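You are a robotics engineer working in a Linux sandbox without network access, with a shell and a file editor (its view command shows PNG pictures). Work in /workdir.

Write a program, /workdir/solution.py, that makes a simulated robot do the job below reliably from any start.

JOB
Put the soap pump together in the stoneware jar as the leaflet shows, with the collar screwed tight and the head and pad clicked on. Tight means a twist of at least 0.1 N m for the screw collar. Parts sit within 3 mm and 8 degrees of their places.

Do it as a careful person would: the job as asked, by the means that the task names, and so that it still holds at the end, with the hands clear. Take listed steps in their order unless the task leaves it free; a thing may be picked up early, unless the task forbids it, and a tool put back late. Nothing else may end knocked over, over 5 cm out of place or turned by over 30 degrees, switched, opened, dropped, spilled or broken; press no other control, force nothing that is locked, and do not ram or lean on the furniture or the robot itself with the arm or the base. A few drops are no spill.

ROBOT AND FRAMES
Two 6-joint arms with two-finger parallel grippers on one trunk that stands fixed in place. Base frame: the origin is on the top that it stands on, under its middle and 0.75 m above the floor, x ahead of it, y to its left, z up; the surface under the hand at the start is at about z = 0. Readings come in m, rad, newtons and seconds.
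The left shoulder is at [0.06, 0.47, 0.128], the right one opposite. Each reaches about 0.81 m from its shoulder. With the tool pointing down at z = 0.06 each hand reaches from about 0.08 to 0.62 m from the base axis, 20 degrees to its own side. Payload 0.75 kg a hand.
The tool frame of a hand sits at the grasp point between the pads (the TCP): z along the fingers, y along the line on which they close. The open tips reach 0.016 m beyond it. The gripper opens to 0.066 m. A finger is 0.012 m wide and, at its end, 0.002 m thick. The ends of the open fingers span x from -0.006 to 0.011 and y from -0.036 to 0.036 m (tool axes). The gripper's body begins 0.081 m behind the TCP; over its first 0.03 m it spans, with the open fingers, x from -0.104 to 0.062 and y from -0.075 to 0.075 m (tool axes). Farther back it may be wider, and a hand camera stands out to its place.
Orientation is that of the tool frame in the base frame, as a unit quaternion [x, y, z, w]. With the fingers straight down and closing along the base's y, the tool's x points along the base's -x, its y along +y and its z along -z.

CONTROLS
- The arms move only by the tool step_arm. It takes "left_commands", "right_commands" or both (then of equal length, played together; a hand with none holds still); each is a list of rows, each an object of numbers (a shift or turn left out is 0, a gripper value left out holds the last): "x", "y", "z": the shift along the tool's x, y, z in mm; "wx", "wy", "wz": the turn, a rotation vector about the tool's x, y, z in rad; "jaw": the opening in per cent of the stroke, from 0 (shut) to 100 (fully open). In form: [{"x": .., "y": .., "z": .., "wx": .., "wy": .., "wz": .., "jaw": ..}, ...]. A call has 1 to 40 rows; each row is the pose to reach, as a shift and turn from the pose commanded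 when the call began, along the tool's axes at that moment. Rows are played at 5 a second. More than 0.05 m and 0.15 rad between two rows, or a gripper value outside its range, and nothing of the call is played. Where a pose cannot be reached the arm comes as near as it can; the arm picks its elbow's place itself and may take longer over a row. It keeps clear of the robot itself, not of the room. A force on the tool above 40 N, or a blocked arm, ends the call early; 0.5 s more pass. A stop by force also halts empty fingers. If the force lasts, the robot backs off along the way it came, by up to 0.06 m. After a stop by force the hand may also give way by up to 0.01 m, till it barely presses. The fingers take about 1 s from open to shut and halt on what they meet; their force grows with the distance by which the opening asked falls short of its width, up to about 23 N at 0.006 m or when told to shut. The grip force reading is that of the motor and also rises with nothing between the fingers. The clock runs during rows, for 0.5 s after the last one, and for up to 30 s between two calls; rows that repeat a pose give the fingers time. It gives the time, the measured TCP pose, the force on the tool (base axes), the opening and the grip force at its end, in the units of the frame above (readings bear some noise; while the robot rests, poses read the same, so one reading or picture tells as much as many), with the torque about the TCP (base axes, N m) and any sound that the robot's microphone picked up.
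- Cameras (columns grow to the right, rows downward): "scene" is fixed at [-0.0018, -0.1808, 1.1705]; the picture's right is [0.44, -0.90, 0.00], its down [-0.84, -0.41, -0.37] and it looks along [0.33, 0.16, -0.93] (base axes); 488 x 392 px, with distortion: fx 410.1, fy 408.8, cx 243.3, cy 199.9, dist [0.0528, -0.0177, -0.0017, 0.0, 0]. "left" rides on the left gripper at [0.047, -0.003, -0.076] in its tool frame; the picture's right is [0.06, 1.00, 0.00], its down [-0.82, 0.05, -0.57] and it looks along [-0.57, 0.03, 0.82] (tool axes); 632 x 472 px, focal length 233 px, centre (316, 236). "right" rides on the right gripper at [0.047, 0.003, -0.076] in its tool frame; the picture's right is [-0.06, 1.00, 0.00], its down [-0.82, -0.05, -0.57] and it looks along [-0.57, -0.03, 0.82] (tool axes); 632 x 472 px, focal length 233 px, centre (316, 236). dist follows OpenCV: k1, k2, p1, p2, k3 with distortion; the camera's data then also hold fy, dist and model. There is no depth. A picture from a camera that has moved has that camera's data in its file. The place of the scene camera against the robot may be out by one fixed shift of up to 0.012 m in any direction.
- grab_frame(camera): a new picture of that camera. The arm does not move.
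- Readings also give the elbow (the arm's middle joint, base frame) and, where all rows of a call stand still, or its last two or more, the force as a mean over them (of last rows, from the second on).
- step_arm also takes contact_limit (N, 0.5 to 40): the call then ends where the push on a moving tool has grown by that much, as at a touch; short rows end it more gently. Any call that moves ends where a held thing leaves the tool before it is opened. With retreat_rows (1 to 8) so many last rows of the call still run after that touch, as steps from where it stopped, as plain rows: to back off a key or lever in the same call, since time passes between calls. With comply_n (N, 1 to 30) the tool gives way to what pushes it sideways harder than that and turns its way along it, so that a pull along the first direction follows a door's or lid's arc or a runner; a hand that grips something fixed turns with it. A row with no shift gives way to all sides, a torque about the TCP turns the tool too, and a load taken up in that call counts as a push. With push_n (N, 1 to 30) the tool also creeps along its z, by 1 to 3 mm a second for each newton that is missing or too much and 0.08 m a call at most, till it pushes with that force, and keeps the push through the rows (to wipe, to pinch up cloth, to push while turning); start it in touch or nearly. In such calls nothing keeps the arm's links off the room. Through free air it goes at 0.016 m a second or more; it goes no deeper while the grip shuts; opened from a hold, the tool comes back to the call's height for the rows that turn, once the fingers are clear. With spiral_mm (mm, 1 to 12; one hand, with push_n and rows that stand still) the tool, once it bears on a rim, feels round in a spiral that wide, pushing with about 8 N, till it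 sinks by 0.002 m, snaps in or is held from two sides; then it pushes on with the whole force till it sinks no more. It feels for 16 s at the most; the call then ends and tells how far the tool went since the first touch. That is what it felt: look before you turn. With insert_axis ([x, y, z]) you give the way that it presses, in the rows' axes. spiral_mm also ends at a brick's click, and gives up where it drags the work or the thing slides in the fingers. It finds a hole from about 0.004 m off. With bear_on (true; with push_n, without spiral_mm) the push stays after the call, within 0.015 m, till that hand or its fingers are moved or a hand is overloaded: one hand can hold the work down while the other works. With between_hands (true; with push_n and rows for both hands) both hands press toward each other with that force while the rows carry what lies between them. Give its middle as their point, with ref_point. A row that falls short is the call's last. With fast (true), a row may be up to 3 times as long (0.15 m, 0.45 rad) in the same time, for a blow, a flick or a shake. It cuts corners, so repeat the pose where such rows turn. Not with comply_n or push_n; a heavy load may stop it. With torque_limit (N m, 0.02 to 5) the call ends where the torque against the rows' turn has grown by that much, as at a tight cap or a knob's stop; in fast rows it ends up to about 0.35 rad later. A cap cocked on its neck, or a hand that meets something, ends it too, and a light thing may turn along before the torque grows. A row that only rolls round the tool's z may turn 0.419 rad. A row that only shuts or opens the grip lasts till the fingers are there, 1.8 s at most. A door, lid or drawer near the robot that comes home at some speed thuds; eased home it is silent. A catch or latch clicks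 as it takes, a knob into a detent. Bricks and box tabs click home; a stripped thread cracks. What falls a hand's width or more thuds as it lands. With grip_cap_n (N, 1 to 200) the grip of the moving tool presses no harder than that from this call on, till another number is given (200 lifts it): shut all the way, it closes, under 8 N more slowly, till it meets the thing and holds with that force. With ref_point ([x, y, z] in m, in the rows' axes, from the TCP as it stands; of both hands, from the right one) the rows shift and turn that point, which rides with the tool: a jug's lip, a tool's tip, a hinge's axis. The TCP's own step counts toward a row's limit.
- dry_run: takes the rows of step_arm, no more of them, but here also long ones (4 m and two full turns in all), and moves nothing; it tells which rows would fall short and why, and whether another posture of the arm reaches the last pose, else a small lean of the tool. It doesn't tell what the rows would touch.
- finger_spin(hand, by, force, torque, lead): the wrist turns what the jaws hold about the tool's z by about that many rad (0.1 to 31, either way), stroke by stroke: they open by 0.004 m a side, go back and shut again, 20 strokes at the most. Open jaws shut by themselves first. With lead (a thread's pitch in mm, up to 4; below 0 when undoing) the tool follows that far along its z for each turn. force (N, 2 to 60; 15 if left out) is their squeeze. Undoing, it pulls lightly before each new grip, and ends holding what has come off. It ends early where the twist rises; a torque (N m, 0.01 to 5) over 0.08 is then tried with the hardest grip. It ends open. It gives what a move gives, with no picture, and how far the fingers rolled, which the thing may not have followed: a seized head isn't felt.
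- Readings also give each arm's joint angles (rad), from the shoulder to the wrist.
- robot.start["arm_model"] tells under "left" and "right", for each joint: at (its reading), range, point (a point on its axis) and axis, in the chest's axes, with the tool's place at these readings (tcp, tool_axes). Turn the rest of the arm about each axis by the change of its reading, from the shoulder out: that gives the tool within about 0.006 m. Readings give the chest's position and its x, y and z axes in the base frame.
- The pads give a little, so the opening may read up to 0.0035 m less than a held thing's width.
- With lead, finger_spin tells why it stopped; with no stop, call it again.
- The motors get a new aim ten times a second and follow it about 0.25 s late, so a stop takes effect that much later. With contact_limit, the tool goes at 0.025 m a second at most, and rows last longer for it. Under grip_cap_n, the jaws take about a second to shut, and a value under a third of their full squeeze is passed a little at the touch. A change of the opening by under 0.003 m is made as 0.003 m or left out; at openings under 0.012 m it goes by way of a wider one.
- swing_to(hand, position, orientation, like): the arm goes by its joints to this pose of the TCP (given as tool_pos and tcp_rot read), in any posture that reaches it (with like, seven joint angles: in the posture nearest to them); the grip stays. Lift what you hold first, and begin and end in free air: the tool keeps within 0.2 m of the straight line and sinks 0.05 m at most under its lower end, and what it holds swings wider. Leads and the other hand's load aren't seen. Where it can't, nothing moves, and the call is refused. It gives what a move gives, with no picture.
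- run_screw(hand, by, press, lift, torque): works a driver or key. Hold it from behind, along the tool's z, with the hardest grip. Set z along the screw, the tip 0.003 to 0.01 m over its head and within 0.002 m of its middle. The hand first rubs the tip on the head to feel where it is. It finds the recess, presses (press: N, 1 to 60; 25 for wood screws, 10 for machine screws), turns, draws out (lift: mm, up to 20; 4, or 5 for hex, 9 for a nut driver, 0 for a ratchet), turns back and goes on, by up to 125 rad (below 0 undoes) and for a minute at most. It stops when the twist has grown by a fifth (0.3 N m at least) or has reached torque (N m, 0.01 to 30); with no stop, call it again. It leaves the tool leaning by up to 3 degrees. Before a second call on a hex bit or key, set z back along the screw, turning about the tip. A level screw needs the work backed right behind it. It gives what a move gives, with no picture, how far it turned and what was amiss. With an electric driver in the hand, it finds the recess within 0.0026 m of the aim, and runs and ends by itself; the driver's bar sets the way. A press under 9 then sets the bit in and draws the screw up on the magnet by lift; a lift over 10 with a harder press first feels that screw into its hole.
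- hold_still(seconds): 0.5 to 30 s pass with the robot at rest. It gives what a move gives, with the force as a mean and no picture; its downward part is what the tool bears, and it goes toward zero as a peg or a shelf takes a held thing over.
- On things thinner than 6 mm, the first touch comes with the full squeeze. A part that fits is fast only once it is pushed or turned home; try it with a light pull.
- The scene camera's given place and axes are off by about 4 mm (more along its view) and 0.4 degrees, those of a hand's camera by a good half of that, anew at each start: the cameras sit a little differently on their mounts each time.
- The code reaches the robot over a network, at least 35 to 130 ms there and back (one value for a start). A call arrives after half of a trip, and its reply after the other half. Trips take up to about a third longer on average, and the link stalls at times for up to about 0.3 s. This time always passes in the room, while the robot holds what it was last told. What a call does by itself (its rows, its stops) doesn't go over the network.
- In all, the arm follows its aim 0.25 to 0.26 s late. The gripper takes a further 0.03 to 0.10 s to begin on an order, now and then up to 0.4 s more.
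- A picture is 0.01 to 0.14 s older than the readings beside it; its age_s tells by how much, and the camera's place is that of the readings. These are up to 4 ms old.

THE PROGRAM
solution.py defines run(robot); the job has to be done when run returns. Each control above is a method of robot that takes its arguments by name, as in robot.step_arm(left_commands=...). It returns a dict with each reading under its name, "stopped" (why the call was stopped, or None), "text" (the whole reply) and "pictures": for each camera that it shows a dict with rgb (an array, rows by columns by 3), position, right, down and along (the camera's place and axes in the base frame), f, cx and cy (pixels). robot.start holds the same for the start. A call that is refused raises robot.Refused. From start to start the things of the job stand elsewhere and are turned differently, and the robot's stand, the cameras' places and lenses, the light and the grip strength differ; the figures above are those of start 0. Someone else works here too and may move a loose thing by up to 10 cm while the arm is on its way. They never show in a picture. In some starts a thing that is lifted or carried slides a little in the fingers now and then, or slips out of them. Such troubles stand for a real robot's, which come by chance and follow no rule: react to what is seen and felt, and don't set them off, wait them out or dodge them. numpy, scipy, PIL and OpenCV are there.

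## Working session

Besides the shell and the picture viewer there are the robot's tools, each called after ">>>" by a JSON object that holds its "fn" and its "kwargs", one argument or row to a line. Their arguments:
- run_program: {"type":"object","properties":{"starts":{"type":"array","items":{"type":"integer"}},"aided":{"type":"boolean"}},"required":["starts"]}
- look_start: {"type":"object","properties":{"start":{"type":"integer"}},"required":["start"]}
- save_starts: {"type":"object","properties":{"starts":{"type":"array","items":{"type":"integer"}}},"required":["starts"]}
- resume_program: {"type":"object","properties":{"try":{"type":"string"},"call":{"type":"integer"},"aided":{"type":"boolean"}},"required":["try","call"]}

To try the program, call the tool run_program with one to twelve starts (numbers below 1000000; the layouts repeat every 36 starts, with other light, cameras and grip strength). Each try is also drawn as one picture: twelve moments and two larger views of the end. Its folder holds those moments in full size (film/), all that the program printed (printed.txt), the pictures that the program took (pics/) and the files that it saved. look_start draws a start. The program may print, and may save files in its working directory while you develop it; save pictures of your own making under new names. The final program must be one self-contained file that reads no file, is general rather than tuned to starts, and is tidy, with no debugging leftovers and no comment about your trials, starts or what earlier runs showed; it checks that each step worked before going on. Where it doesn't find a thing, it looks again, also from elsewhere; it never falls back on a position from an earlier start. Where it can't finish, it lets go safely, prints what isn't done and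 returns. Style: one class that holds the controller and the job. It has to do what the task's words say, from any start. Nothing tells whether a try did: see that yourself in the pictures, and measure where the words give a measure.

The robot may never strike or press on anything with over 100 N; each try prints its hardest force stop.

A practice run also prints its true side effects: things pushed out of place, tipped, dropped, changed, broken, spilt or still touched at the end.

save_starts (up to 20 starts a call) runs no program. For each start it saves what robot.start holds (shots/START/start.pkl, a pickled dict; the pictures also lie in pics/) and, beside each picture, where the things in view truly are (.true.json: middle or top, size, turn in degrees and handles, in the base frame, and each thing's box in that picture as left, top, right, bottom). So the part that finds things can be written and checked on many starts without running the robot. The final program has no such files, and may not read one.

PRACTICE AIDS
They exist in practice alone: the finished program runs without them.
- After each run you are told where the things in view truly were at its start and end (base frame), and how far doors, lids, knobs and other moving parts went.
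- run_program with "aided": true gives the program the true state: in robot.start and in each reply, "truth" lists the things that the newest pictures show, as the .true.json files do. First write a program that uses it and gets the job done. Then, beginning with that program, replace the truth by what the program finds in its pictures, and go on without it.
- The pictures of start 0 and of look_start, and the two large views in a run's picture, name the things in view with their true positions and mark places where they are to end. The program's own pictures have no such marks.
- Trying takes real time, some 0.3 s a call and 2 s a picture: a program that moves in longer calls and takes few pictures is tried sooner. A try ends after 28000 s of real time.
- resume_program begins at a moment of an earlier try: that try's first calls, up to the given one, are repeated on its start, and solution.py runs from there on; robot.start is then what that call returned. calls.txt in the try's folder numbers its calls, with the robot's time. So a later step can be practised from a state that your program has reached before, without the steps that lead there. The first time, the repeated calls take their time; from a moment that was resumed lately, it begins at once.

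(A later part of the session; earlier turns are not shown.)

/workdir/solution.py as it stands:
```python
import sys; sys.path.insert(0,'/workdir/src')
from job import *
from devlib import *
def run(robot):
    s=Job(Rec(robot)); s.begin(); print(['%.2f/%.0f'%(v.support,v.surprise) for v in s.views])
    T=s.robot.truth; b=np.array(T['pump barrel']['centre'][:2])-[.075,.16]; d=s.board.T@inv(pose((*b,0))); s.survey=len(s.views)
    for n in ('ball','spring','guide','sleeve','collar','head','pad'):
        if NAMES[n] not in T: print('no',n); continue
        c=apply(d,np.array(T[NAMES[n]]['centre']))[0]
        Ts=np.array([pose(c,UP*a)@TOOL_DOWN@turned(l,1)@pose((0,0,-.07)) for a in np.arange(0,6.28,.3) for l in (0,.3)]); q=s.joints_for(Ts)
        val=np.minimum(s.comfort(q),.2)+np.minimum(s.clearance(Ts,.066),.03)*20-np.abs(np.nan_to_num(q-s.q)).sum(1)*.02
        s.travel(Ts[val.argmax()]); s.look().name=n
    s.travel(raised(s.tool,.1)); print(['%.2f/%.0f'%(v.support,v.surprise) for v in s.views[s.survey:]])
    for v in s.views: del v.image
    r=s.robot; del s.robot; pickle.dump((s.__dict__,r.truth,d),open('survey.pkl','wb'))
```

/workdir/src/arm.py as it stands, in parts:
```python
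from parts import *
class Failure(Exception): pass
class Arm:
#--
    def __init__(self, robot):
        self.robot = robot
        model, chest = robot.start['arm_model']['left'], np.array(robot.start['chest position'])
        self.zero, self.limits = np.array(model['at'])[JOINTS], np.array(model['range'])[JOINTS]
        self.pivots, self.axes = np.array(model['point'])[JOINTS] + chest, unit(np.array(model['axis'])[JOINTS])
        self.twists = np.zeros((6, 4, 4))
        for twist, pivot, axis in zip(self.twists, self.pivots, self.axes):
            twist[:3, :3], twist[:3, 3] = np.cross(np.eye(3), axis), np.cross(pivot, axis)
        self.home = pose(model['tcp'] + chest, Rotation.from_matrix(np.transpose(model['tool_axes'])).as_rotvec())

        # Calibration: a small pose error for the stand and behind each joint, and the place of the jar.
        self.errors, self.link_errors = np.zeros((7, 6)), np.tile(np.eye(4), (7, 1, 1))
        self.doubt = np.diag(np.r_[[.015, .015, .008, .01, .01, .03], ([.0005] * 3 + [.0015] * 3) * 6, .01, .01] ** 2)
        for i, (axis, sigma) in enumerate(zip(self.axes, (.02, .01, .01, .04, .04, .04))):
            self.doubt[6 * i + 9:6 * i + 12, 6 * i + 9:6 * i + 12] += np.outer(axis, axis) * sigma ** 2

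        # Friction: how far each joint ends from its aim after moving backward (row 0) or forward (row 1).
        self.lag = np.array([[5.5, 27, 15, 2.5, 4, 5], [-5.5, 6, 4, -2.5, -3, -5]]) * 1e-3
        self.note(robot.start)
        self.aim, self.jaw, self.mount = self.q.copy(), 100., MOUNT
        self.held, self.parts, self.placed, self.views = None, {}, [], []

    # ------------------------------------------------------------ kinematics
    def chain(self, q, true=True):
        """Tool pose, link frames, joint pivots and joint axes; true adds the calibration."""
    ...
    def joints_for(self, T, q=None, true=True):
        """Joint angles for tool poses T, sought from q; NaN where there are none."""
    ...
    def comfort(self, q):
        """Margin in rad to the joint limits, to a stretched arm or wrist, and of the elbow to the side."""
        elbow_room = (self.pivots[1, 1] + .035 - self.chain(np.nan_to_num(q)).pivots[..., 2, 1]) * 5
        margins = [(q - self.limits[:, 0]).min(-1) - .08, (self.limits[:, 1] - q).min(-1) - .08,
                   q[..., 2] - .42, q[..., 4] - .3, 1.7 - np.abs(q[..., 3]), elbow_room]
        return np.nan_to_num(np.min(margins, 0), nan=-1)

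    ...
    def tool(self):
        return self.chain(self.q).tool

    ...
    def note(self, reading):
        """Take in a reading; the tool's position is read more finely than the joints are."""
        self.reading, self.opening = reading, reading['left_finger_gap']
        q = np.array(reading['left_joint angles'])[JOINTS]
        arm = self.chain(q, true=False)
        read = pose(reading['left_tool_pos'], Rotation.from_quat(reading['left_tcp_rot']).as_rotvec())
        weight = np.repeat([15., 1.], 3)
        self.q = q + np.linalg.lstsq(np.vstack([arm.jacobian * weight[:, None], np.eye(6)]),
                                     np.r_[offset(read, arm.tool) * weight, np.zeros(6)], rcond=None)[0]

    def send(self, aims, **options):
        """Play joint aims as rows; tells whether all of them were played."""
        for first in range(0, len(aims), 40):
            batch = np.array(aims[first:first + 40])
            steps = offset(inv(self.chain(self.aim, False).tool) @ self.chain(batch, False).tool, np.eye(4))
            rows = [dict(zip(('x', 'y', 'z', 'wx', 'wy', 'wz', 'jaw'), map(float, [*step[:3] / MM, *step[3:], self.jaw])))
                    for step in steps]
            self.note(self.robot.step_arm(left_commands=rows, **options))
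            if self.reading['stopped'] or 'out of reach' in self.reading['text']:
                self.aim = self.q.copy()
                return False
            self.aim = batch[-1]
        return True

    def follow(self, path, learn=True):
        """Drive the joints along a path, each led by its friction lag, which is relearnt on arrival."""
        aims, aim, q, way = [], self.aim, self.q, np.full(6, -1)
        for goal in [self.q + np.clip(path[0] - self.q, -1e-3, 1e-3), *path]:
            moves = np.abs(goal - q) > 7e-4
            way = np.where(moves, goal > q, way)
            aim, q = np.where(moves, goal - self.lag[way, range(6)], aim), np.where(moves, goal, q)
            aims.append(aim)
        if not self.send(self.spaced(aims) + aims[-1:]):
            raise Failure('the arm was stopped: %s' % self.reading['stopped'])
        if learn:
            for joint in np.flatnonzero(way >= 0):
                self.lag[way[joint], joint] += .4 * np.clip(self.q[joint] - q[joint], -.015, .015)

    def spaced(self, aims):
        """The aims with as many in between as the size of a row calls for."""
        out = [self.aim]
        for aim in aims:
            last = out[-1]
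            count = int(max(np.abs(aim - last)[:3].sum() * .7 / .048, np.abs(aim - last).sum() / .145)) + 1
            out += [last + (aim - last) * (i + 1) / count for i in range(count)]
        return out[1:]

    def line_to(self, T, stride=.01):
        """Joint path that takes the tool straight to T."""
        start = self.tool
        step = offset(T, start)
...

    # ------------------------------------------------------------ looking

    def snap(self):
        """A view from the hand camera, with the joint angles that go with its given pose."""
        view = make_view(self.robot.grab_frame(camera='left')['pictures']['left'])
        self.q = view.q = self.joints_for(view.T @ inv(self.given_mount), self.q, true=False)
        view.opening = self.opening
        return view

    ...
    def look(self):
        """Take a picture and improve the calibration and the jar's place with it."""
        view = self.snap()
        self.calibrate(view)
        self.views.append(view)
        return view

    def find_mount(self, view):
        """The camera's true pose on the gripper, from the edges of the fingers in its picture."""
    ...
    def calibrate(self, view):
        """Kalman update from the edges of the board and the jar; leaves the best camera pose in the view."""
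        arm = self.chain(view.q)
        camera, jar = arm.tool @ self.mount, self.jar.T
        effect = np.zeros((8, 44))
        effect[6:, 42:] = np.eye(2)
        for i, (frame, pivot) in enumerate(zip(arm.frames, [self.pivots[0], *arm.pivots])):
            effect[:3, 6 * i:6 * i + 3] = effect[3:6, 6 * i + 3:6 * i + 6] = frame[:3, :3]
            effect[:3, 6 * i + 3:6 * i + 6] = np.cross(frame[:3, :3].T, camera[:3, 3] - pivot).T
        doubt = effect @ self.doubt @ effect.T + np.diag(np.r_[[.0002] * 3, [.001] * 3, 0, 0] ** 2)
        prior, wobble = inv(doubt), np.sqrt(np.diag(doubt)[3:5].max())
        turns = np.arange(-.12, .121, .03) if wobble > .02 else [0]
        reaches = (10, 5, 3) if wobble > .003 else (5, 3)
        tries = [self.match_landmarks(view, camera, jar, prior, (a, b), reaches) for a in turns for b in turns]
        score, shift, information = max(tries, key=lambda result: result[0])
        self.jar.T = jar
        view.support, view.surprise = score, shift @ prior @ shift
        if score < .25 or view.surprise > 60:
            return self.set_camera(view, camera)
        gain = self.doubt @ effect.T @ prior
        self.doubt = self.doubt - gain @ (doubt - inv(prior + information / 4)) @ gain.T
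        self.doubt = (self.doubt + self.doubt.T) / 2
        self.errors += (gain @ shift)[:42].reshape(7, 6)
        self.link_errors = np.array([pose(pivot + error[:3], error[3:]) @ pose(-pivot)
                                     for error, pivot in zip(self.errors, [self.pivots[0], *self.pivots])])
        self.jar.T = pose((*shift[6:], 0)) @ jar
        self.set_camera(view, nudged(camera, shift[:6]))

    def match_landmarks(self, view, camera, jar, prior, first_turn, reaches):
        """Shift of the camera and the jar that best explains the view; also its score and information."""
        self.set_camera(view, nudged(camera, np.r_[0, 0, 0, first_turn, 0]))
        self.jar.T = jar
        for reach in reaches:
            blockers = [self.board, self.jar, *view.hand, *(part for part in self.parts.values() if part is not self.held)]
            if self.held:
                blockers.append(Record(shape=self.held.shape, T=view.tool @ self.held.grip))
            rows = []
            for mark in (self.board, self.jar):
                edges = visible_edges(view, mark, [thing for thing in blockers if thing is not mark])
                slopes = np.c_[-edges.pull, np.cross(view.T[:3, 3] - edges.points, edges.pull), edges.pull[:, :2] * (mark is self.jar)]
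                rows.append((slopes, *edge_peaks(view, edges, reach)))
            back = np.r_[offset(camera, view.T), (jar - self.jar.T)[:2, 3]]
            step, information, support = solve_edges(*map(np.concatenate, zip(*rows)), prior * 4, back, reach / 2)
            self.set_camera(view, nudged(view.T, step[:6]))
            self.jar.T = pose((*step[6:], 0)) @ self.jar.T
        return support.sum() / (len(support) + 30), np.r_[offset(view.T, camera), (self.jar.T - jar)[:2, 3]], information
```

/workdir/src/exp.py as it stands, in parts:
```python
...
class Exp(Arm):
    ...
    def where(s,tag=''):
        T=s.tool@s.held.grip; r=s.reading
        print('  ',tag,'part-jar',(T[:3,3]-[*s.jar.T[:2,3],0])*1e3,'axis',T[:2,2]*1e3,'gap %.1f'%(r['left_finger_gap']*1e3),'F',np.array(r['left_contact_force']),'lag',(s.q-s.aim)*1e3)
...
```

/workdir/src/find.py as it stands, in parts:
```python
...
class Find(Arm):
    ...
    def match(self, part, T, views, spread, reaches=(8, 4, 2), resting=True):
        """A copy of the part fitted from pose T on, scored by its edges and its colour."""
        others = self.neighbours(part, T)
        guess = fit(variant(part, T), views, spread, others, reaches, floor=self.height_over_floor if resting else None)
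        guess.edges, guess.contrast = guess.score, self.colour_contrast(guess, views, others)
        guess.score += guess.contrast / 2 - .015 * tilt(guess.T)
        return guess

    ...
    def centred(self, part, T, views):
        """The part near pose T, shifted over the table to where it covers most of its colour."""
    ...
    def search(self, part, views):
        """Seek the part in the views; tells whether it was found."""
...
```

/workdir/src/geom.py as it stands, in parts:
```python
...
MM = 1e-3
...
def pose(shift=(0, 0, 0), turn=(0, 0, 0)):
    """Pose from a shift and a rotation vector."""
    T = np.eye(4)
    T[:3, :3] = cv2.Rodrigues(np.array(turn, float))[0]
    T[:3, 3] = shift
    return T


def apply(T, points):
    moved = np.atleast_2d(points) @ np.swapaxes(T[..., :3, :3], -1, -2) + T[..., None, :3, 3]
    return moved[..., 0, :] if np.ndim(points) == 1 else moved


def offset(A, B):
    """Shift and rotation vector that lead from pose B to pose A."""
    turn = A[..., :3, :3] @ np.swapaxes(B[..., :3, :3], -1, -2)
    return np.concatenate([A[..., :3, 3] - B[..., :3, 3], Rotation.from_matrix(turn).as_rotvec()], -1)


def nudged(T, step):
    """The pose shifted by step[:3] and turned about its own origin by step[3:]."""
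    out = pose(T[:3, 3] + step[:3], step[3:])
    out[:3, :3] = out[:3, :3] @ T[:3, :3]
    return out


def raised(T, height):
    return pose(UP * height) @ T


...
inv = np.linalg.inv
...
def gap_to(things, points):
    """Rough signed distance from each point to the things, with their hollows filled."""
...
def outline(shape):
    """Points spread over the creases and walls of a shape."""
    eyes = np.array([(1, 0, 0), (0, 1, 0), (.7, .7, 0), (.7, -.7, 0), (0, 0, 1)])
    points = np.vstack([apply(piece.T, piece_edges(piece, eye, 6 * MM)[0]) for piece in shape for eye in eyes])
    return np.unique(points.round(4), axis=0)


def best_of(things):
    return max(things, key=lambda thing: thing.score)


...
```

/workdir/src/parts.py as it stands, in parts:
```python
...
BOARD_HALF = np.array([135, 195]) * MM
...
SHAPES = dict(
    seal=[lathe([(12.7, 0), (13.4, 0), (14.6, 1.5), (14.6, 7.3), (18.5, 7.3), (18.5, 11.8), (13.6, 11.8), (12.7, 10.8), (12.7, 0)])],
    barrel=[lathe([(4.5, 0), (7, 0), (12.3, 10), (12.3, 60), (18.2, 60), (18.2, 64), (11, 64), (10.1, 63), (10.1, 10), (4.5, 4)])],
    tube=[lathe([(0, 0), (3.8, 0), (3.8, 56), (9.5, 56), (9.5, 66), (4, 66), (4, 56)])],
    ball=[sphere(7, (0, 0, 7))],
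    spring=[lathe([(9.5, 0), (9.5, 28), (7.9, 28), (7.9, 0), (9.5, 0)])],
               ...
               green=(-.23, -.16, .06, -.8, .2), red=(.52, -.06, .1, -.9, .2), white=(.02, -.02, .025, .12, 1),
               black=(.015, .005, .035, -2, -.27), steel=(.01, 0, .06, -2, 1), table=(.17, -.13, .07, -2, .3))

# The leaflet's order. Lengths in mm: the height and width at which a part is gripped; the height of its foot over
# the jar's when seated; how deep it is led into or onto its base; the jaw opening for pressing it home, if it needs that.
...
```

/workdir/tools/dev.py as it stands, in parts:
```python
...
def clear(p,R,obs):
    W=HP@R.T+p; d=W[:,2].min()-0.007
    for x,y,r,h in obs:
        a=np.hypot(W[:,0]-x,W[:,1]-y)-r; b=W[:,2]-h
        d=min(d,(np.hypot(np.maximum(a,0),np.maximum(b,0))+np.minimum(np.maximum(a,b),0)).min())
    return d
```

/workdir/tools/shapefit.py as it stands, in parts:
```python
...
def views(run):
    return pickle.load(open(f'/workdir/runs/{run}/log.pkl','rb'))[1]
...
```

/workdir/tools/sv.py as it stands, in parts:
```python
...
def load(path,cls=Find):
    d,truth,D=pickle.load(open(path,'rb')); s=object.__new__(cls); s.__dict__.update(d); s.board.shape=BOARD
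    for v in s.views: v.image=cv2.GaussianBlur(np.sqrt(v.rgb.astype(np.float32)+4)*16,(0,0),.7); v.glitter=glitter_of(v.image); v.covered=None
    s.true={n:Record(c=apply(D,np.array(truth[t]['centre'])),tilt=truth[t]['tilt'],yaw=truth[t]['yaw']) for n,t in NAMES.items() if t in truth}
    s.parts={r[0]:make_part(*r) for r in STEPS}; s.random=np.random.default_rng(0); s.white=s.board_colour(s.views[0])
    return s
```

```bash
cd /workdir; cat runs/016_start0/solution.py | head -30; cut -c1-170 runs/016_start0/printed.txt | head -30; python - <<'E'
import pickle,numpy as np
np.set_printoptions(precision=3,suppress=True)
s=pickle.load(open('shots/0/start.pkl','rb')); m=s['arm_model']['left']
for k in m: print(k,np.array(m[k]).tolist())
print([k for k in s])
E
```

```text
import sys; sys.path.insert(0,'/workdir/src')
from exp import *
TIP=np.array([.0038,0,.0155])
def run(robot):
    s=restore(Exp,robot,'/workdir/runs/015_start0/ck_piston.pkl')
    try:
        s.set_jaw(.004); R=s.tool.copy(); xy=s.jar.T[:2,3]
        def at(z):
            T=R.copy(); T[:3,3]+=np.r_[xy,z]-apply(R,TIP)[0]; return T
        def rep(t): print(t,(apply(s.tool,TIP)[0]-[*xy,0])*1e3,'F',np.array(s.reading['left_contact_force']),'lag',(s.q-s.aim)*1e3)
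        s.move(at(.188),within=.0007); s.watch(); s.side(.145,'before',.05)
        for z in np.arange(.184,.160,-.002):
            s.follow(s.line_to(at(z),.003),learn=False); rep('%.0f'%(z*1e3))
            if s.reading['left_contact_force'][2]>26: break
        s.side(.145,'pressed',.05); print(s.robot.truth['piston'])
        s.move(at(.188),within=.001); rep('up'); s.side(.145,'after',.05); print(s.robot.truth['piston'],s.robot.truth['pump barrel'])
        s.note(s.robot.step_arm(left_commands=[{}]*10,push_n=15)); rep('push_n'); print(s.reading['text'][:200])
        s.note(s.robot.step_arm(left_commands=[{}]*3)); rep('still')
        s.note(s.robot.step_arm(left_commands=[{'z':-10}]*3)); rep('back 10')
    finally: s.done()
184 [ -0.3  -0.  185.5] F [ 5.7 -3.8  1.8] lag [-4.3 18.3  3.4  0.6 -1.  -7.2]
182 [  0.1  -0.3 185.2] F [ 0.  -0.8  7.8] lag [ 6.2 -4.5 -2.6 -0.4  2.9 -3.5]
180 [  1.6  -0.4 184.4] F [ 2.7 -3.4 10.6] lag [ 3.6 -4.8 -6.   3.4  0.8 -4. ]
178 [  1.9  -0.8 183.7] F [ 2.7 -1.3 10.1] lag [-7.7 -5.7 -9.2  2.8  1.7 -1.1]
176 [  2.   -1.1 181.5] F [ 2.5 -1.5 11.3] lag [-7.6 -7.5 -5.9  2.5 -3.3  8.2]
174 [  1.1  -0.5 180. ] F [ 1.9 -1.7 12.6] lag [-7.2 -8.6 -6.1  2.6 -1.2  3.2]
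172 [  1.2  -0.5 180. ] F [ 3.5 -1.3 13.3] lag [ -6.3 -14.7  -3.8   2.   -2.5  -6.7]
170 [  0.2   0.1 179.4] F [ 0.4 -0.3 14.8] lag [ -6.4 -16.7  -5.5   2.3   0.8  -6.5]
168 [  0.2  -0.2 179.4] F [-1.7  1.6 14.4] lag [ -6.  -19.   -8.8   2.7   6.5  -7.3]
166 [  0.4  -0.3 179.3] F [-2.4  3.7 14.8] lag [ -4.9 -21.2 -11.9  -0.2   8.4  -5.8]
164 [  0.7  -0.7 179.5] F [-0.1  1.4 18.2] lag [ -5.3 -24.  -15.1  -1.2   8.9  -5. ]
162 [  0.2  -0.6 179.3] F [-2.7  3.8 16.6] lag [ -5.4 -30.2 -11.9   0.4   6.6  -5.3]
{'name': 'piston', 'centre': [0.381, 0.168, 0.147], 'size': [0.02, 0.02, 0.062], 'yaw': -60.0, 'tilt': 2, 'foot_top_z': [0.116, 0.178]}
up [ -0.1  -0.1 187.3] F [-3.3  2.9 -1.5] lag [-5.4  0.8 16.7  2.2 -3.2  8.1]
{'name': 'piston', 'centre': [0.381, 0.168, 0.147], 'size': [0.02, 0.02, 0.062], 'yaw': -60.0, 'tilt': 2, 'foot_top_z': [0.116, 0.178]} {'name': 'pump barrel', 'centre': 
push_n [  1.7  -2.3 179.3] F [ 1.9  0.2 17. ] lag [ -4.3 -17.9  70.2   1.9 -74.1   4.3]
time: 342.1
left_tool_pos: [0.3831, 0.1654, 0.1956]
left_tcp_rot: [0.33, 0.944, -0.024, -0.005]
left_contact_force: [1.9, 0.2, 17.0]
left_mean force: [0.35, 0.04, 12.3]
left_ft_torque: [0.19, 0.18, 0.
still [  1.7  -2.4 179.3] F [ 0.2  0.2 16.1] lag [ -4.2 -18.2  70.6   1.9 -75.1   4.4]
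back 10 [  0.7  -1.2 179.1] F [-3.1  2.8  4.8] lag [ -4.3 -13.3  64.    1.5 -59.9   4.6]
at [0.47333, -0.27663, 0.00017, 1.42035, -0.00035, 2.01341, 0.47054]
range [[-3.05433, 3.05433], [-1.81514, 1.22173], [0.0, 0.0], [0.03491, 3.10669], [-3.05433, 3.05433], [-1.8326, 2.19911], [-3.05433, 3.05433]]
point [[0.06, 0.47, -0.048], [0.06, 0.47, 0.0], [0.06, 0.47, 0.0], [0.0381, 0.4812, 0.3049], [0.2001, 0.3983, 0.3877], [0.2811, 0.3568, 0.4292], [0.2797, 0.3575, 0.3244]]
axis [[0.0, 0.0, -1.0], [0.4558, 0.8901, 0.0], [0.0, 0.0, 0.0], [0.4558, 0.8901, 0.0], [-0.8101, 0.4149, -0.4142], [0.4557, 0.8901, 0.0003], [0.0137, -0.0074, 0.9999]]
slides [False, False, False, False, False, False, False]
tcp [0.2785, 0.3582, 0.2294]
tool_axes [[-0.9999, 0.0017, 0.0129], [0.0018, 1.0, 0.0073], [-0.0129, 0.0074, -0.9999]]
['stopped', 'text', 'time', 'left_tool_pos', 'left_tcp_rot', 'left_contact_force', 'left_ft_torque', 'left_finger_gap', 'left_grasp_force', 'left_joint angles', 'left_elbow', 'right_tool_pos', 'right_tcp_rot', 'right_contact_force', 'right_ft_torque', 'right_finger_gap', 'right_grasp_force', 'right_joint angles', 'right_elbow', 'chest position', 'chest axes', 'pictures', 'arm_model']
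```

```bash
cd /workdir; cat > /tmp/k.py <<'E'
import sys; sys.path.insert(0,'/workdir/src')
from arm import *
import pickle
np.set_printoptions(precision=2,suppress=True,linewidth=200)
st=pickle.load(open('shots/0/start.pkl','rb')); a=Arm(Record(start=st))
# pairs of consecutive step_arm calls: change in aim known from the last row
for run in ('016_start0','018_start0','019_start0','015_start0','014_start0'):
    log=pickle.load(open(f'runs/{run}/log.pkl','rb'))[0]; X=[];Y=[];prev=None
    for n,k,arg,r in log:
        if k=='grab_frame': continue
        if k!='step_arm' or 'left_commands' not in arg or r['stopped'] or 'push_n' in arg:
            if k=='step_arm' and 'left_commands' in arg or arg.get('hand')=='left': prev=None
            continue
        a.note(r); q=a.q; J=a.chain(q,False).jacobian; tau=J.T@np.r_[r['left_contact_force'],r['left_ft_torque']]
        row=arg['left_commands'][-1]; d=pose([row.get(c,0)*MM for c in 'xyz'],[row.get('w'+c,0) for c in 'xyz'])
        if prev is not None and np.linalg.norm(d[:3,3])<.015 and np.abs(offset(d,np.eye(4))[3:]).max()<.1:
            dq=a.joints_for(a.chain(prev[0],False).tool@d,prev[0],False)-prev[0]
            X.append(q-prev[0]-dq); Y.append(tau-prev[1])
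        prev=(q,tau)
    X=np.array(X);Y=np.array(Y); print(run,len(X),(X*Y).sum(0)/(X*X).sum(0),[round(np.corrcoef(X[:,i],Y[:,i])[0,1],2) for i in range(6)])
E
python /tmp/k.py
```

```text
016_start0 16 [ 63.76  63.02 150.15  12.85 -17.71   8.81] [np.float64(0.64), np.float64(0.37), np.float64(0.86), np.float64(0.13), np.float64(-0.14), np.float64(0.61)]
018_start0 23 [ 46.15 -13.38 303.18  16.45 147.11  11.11] [np.float64(0.36), np.float64(-0.13), np.float64(0.64), np.float64(0.2), np.float64(0.52), np.float64(0.76)]
019_start0 13 [ 66.24  90.11 197.08  43.03  10.69  10.84] [np.float64(0.46), np.float64(0.45), np.float64(0.87), np.float64(0.49), np.float64(0.07), np.float64(0.41)]
015_start0 31 [ 28.15  27.11 201.09   4.17 -61.48  10.72] [np.float64(0.34), np.float64(0.28), np.float64(0.78), np.float64(0.09), np.float64(-0.19), np.float64(0.62)]
014_start0 34 [ 28.7   30.57 154.51 -15.19  47.4    9.34] [np.float64(0.48), np.float64(0.26), np.float64(0.7), np.float64(-0.22), np.float64(0.22), np.float64(0.65)]
```

```bash
cd /workdir; cat > /tmp/k.py <<'E'
import sys,re; sys.path.insert(0,'/workdir/src')
from arm import *
import pickle
np.set_printoptions(precision=2,suppress=True,linewidth=200)
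st=pickle.load(open('shots/0/start.pkl','rb')); a=Arm(Record(start=st))
log=[l for l in pickle.load(open('runs/016_start0/log.pkl','rb'))[0] if l[1]=='step_arm']
for line in open('runs/016_start0/printed.txt'):
    m=re.match(r'(\d+|up) .*F \[(.*)\] lag \[(.*)\]',line)
    if not m: continue
    F=np.array(m[2].split(),float); lag=np.array(m[3].split(),float)
    r=[l[3] for l in log if np.allclose(l[3]['left_contact_force'],F)][0]; a.note(r); J=a.chain(a.q,False).jacobian
    print(m[1],'tau',J.T@np.r_[F,r['left_ft_torque']],'lag',lag,'q',a.q)
print(J[2])
E
python /tmp/k.py
```

```text
184 tau [-0.48 -0.21 -1.78 -0.12 -1.26 -0.02] lag [-4.3 18.3  3.4  0.6 -1.  -7.2] q [0.73 0.3  1.26 0.05 1.61 0.06]
182 tau [ 0.37 -3.31 -2.31  0.11  0.03 -0.1 ] lag [ 6.2 -4.5 -2.6 -0.4  2.9 -3.5] q [0.73 0.3  1.26 0.05 1.6  0.06]
180 tau [ 0.32 -4.26 -3.87  0.22 -0.7  -0.03] lag [ 3.6 -4.8 -6.   3.4  0.8 -4. ] q [0.73 0.3  1.26 0.05 1.59 0.06]
178 tau [-0.34 -4.19 -3.5  -0.06 -0.48 -0.06] lag [-7.7 -5.7 -9.2  2.8  1.7 -1.1] q [0.73 0.3  1.26 0.05 1.59 0.06]
176 tau [-0.27 -4.66 -3.8  -0.01 -0.41  0.01] lag [-7.6 -7.5 -5.9  2.5 -3.3  8.2] q [0.73 0.3  1.27 0.05 1.58 0.06]
174 tau [-0.09 -5.27 -4.14  0.08 -0.36  0.07] lag [-7.2 -8.6 -6.1  2.6 -1.2  3.2] q [0.73 0.3  1.28 0.05 1.57 0.06]
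172 tau [-0.55 -5.49 -4.53 -0.19 -0.53 -0.08] lag [ -6.3 -14.7  -3.8   2.   -2.5  -6.7] q [0.73 0.29 1.29 0.05 1.56 0.06]
170 tau [-0.01 -6.34 -4.37  0.02  0.07 -0.  ] lag [ -6.4 -16.7  -5.5   2.3   0.8  -6.5] q [0.73 0.29 1.29 0.05 1.56 0.06]
168 tau [ 0.03 -6.41 -3.74 -0.02  0.58 -0.02] lag [ -6.  -19.   -8.8   2.7   6.5  -7.3] q [0.73 0.29 1.3  0.05 1.56 0.06]
166 tau [-0.45 -6.8  -3.55 -0.21  0.87 -0.01] lag [ -4.9 -21.2 -11.9  -0.2   8.4  -5.8] q [0.73 0.28 1.3  0.05 1.56 0.06]
164 tau [-0.36 -7.86 -5.03 -0.08  0.43 -0.05] lag [ -5.3 -24.  -15.1  -1.2   8.9  -5. ] q [0.73 0.28 1.3  0.05 1.55 0.06]
162 tau [-0.39 -7.6  -4.05 -0.2   0.91 -0.01] lag [ -5.4 -30.2 -11.9   0.4   6.6  -5.3] q [0.73 0.28 1.31 0.05 1.54 0.06]
up tau [-0.02  0.24  1.19 -0.05  0.77  0.09] lag [-5.4  0.8 16.7  2.2 -3.2  8.1] q [0.73 0.31 1.24 0.05 1.62 0.06]
[-0.   -0.44 -0.29  0.01  0.01 -0.  ]
```

```bash
cd /workdir
python - <<'E'
s=open('src/parts.py').read()
a=s.index("# The leaflet's order.")
s=s[:a]+'''# The leaflet's order. Lengths in mm: the heights and the width at which a part is gripped; the height of its foot
# over the jar's when seated; how deep it is led into or onto its base; the jaw opening and the height on the part at
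# which it is pressed; last, the most force in N that it is pressed home with, if it needs that.
STEPS = [
    # name     colour    grip       width base     seat lead press       force
    ('seal',   'orange', (11.2,),   6,    'jar',    110, 5,  (30, 11.8), 16),
    ('barrel', 'white',  (62,),     36.4, 'seal',   62,  58, (27, 64),   22),
    ('tube',   'blue',   (63,),     19,   'barrel', 16,  58, (8, 66),    0),
    ('ball',   'steel',  (7,),      14,   'barrel', 81,  3,  None,       0),
    ('spring', 'steel',  (21,),     19,   'barrel', 82,  15, None,       0),
    ('piston', 'yellow', (52,),     11,   'barrel', 109, 10, (4, 62),    32),
    ('guide',  'green',  (15, 2.5), 19.6, 'piston', 121, 50, (24, 8.8),  0),
    ('collar', 'black',  (18,),     44.6, 'piston', 106, 60, None,       0),
    ('sleeve', 'red',    (8,),      22,   'piston', 140, 31, (14, 14),   0),
    ('head',   'black',  (7, 10),   24,   'piston', 154, 14, (13, 28),   32),
    ('pad',    'white',  (7,),      30,   'head',   182, 4,  (13, 11),   32)]
SEAL_WALL = 15.2 * MM

# Hand camera in the tool frame, and the middle between the ends of the fingers.
MOUNT = pose(np.array([45.9, -2.7, -75.4]) * MM, (-.4905, -.46166, 1.45962))
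TIP = np.array([3.8, 0, 15.5]) * MM
TOOL_DOWN = pose(turn=(0, np.pi, 0))
FULL_OPENING = 66 * MM
JOINTS = [0, 1, 3, 4, 5, 6]
JOINT_STIFFNESS = 185


def make_part(name, colour, grip, width, base, seat, lead, press, force):
    points = outline(SHAPES[name])
    low, high = points.min(0), points.max(0)
    return Record(name=name, shape=SHAPES[name], outline=points, middle=(low + high) / 2, height=high[2], colour=colour,
                  grip_heights=np.array(grip) * MM, width=width * MM, base=base, seat=seat * MM, lead=lead * MM,
                  press=press and np.array(press) * MM, force=force, keyed=len(SHAPES[name]) > 1,
                  T=None, grip=None, since=0, on_jar=False)


def hand_points(opening):
    """Points on the fingers, the gripper's body and the wrist, in the tool frame."""
    points = []
    for back in (0, 2, 5, 9, 14, 20, 28, 38, 50, 65, 80):
        for across in np.linspace(0, 1, 3 + back // 20):
            x, thick = -1.3 - .375 * back + across * (10.3 + .58 * back), 1.5 + back * (.1 + .33 * across ** .5)
            points += [(x, side * (opening / MM / 2 + y), 15.5 - back) for side in (1, -1) for y in (.1 * back, thick)]
    points += [(x, y, -81) for x in np.linspace(-104, 62, 10) for y in np.linspace(-75, 75, 9)]
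    points += [(x, y, z) for x in (-104, -50, 0, 62) for y in np.linspace(-75, 75, 5) for z in (-110, -140)]
    points += [(x, y, z) for x in (-40, 40) for y in (-40, 40) for z in (-180, -230)]
    return np.array(points) * MM
'''
s=s.replace(", table=(.17, -.13, .07, -2, .3))",")")
open('src/parts.py','w').write(s)

s=open('src/arm.py').read()
s=s.replace("class Failure(Exception): pass\n","").replace("Failure","RuntimeError")
s=s.replace("        self.held, self.parts, self.placed, self.views = None, {}, [], []\n",
"""        self.parts = {row[0]: make_part(*row) for row in STEPS}
        self.board = self.jar = self.held = self.front = self.white = self.given_mount = None
        self.views, self.looks, self.heard, self.random = [], 0, '', np.random.default_rng(0)
""")
s=s.replace("        self.reading, self.opening = reading, reading['left_finger_gap']\n","        self.reading, self.opening = reading, reading['left_finger_gap']\n")
a=s.index("    def send(self"); b=s.index("    # ------------------------------------------------------------ looking")
s=s[:a]+'''    def send(self, aims, **options):
        """Play joint aims as rows; tells whether all of them were played."""
        for first in range(0, len(aims), 40):
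            batch = np.array(aims[first:first + 40])
            steps = offset(inv(self.chain(self.aim, False).tool) @ self.chain(batch, False).tool, np.eye(4))
            rows = [dict(zip(('x', 'y', 'z', 'wx', 'wy', 'wz', 'jaw'), map(float, [*step[:3] / MM, *step[3:], self.jaw])))
                    for step in steps]
            self.note(self.robot.step_arm(left_commands=rows, **options))
            if self.reading['stopped'] or 'out of reach' in self.reading['text']:
                self.aim = self.q.copy()
                return False
            self.aim = batch[-1]
        return True

    def lead(self, path):
        """Aims that drive the joints along a path, each led by its friction lag; also the way each joint goes last."""
        aims, aim, q, way = [], self.aim, self.q, np.full(6, -1)
        for goal in [self.q + np.clip(path[0] - self.q, -1e-3, 1e-3), *path]:
            moves = np.abs(goal - q) > 7e-4
            way = np.where(moves, goal > q, way)
            aim, q = np.where(moves, goal - self.lag[way, range(6)], aim), np.where(moves, goal, q)
            aims.append(aim)
        return self.spaced(aims) + aims[-1:], way

    def follow(self, path, free=True):
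        """Drive the joints along a path; in free air their lag is relearnt on arrival."""
        aims, way = self.lead(path)
        if not self.send(aims):
            raise RuntimeError('the arm was stopped: %s' % self.reading['stopped'])
        if self.held and not self.holds(self.held):
            raise RuntimeError('the %s slipped out' % self.held.name)
        for joint in np.flatnonzero((way >= 0) & free):
            self.lag[way[joint], joint] += .4 * np.clip(self.q[joint] - path[-1][joint], -.01, .01)

    def spaced(self, aims):
        """The aims with as many in between as the size of a row calls for."""
        out = [self.aim]
        for aim in aims:
            last = out[-1]
            count = int(max(np.abs(aim - last)[:3].sum() * .7 / .048, np.abs(aim - last).sum() / .145)) + 1
            out += [last + (aim - last) * (i + 1) / count for i in range(count)]
        return out[1:]

    def line_to(self, T, stride=.01):
        """Joint path that takes the tool straight to T."""
        start = self.tool
        step = offset(T, start)
        count = int(max(np.linalg.norm(step[:3]) / stride, np.linalg.norm(step[3:]) / .06)) + 1
        path = self.joints_for(np.array([nudged(start, step * (i + 1) / count) for i in range(count)]), np.tile(self.q, (count, 1)))
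        if self.comfort(path).min() < -.07:
            raise RuntimeError('a pose is out of reach')
        return path

    def move(self, T, within=None, tries=6):
        """Go straight to T and, if asked, correct until the finger tips are that near to it."""
        for _ in range(tries if within else 1):
            self.follow(self.line_to(T))
            if within and np.linalg.norm(apply(self.tool, TIP) - apply(T, TIP)) < within:
                break

    def set_jaw(self, opening):
        self.jaw = float(np.clip(opening / FULL_OPENING * 100, 0, 100))
        self.send([self.aim] * 7)

    def holds(self, part):
        return -4 * MM < self.opening - part.width < 3 * MM

    def swing(self, q):
        """Go to joint angles by an absolute command, after which the commanded pose is known exactly."""
        T = self.chain(q, False).tool
        self.note(self.robot.swing_to(hand='left', position=T[:3, 3].tolist(), like=np.insert(q, 2, 0).tolist(),
                                      orientation=Rotation.from_matrix(T[:3, :3]).as_quat().tolist()))
        self.aim = self.q.copy() if self.reading['stopped'] else q

    # ------------------------------------------------------------ keeping clear

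    def known(self, without=None):
        """The board, the jar and the parts whose places are known and that are not in the hand."""
        left_out = [part.name for part in (without, self.held) if part]
        return [self.board, self.jar] + [part for part in self.parts.values() if part.T is not None and part.name not in left_out]

    def clearance(self, tools, opening, things=None, loaded=False):
        """Room between the hand and the things at each tool pose; the parts behind the finger tips count as thicker."""
        points = hand_points(opening)
        margins = np.minimum(.07 * (TIP[2] - points[:, 2]), 8 * MM)
        if loaded and self.held:
            load = apply(self.held.grip, self.held.outline[::3])
            points, margins = np.vstack([points, load]), np.r_[margins, np.zeros(len(load))]
        points = apply(tools, points)
        return (np.minimum(gap_to(self.known() if things is None else things, points), points[..., 2]) - margins).min(-1)

    def beside_board(self, points):
        return (np.abs((points - self.board.T[:3, 3]) @ self.board.T[:3, :2]) - BOARD_HALF).max(-1)

    def overhang(self, tools):
        """How far the hand reaches, at the height of bottles, into the room around the board where others' things stand."""
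        points = apply(tools, hand_points(.04))
        return np.maximum(np.minimum(self.beside_board(points) - .035, (.19 - points[..., 2]) * 2), 0).max(-1)

    def way_up(self, q, height):
        """Joint path from q up to a height: straight while that is in reach, then by the shoulder."""
        start = self.chain(q).tool
        rises = np.arange(.02, height - start[2, 3] + .019, .02)
        path = self.joints_for(np.array([start] + [raised(start, rise) for rise in rises]), q)[1:]
        path = [q, *path[np.cumprod(self.comfort(path) > -.03) > 0]]
        while self.chain(path[-1]).tool[2, 3] < height - .01 and self.comfort(step := path[-1] - (0, .04, 0, 0, 0, 0)) > -.06:
            path.append(step)
        return path

    def travel(self, T, q=None):
        """Bring the tool to T by the lowest way that keeps clear."""
        q = self.joints_for(T) if q is None else q
        if self.comfort(q) < -.06:
            raise RuntimeError('a pose is out of reach')
        ways = []
        for height in np.r_[0, .11:.32:.04][int(np.abs(q - self.q).sum() > .5):]:
            up, down = self.way_up(self.q, height), self.way_up(q, height)[::-1]
            across = np.linspace(up[-1], down[0], int(np.abs(down[0] - up[-1]).sum() / .07) + 2)
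            room = self.clearance(self.chain(np.array([*up, *across, *down])).tool, max(self.opening, self.jaw / 100 * FULL_OPENING), loaded=True)
            wanted = np.full(len(room), min(.02, .7 * room[0], .7 * room[-1]))
            wanted[len(up):-len(down)] = .02 if height else wanted[0]
            ways.append(Record(path=[*up[1:], *across[:-1:2], across[-1], *down], score=(room - wanted).min(), room=room.min()))
            if ways[-1].score >= 0:
                break
        if best_of(ways).room < min(0, room[0] - MM):
            raise RuntimeError('there is no clear way')
        self.follow(best_of(ways).path)

'''+s[b:]
s=s.replace('''        view = self.snap()
        self.calibrate(view)
        self.views.append(view)
        return view
''','''        view = self.snap()
        self.calibrate(view)
        self.looks += 1
        self.views, view.number = self.views[-15:] + [view], self.looks
        return view
''')
s=s.replace("        self.jar.T = pose((*shift[6:], 0)) @ jar\n","        self.shift_jar(shift[6:])\n")
s=s.replace("        arm = self.chain(view.q)\n","        self.doubt += np.diag(np.r_[[.0002] * 3, [0] * 39, [.0003] * 2] ** 2)\n        arm = self.chain(view.q)\n")
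s=s.replace("            blockers = [self.board, self.jar, *view.hand, *(part for part in self.parts.values() if part is not self.held)]\n","            blockers = self.known() + view.hand\n")
s+='''
    def shift_jar(self, shift):
        """Move the jar, and all that is built on it, over the board."""
        for thing in [self.jar] + [part for part in self.parts.values() if part.on_jar]:
            thing.T = pose((*shift, 0)) @ thing.T
'''
open('src/arm.py','w').write(s)
E
```

```text
(no output)
```

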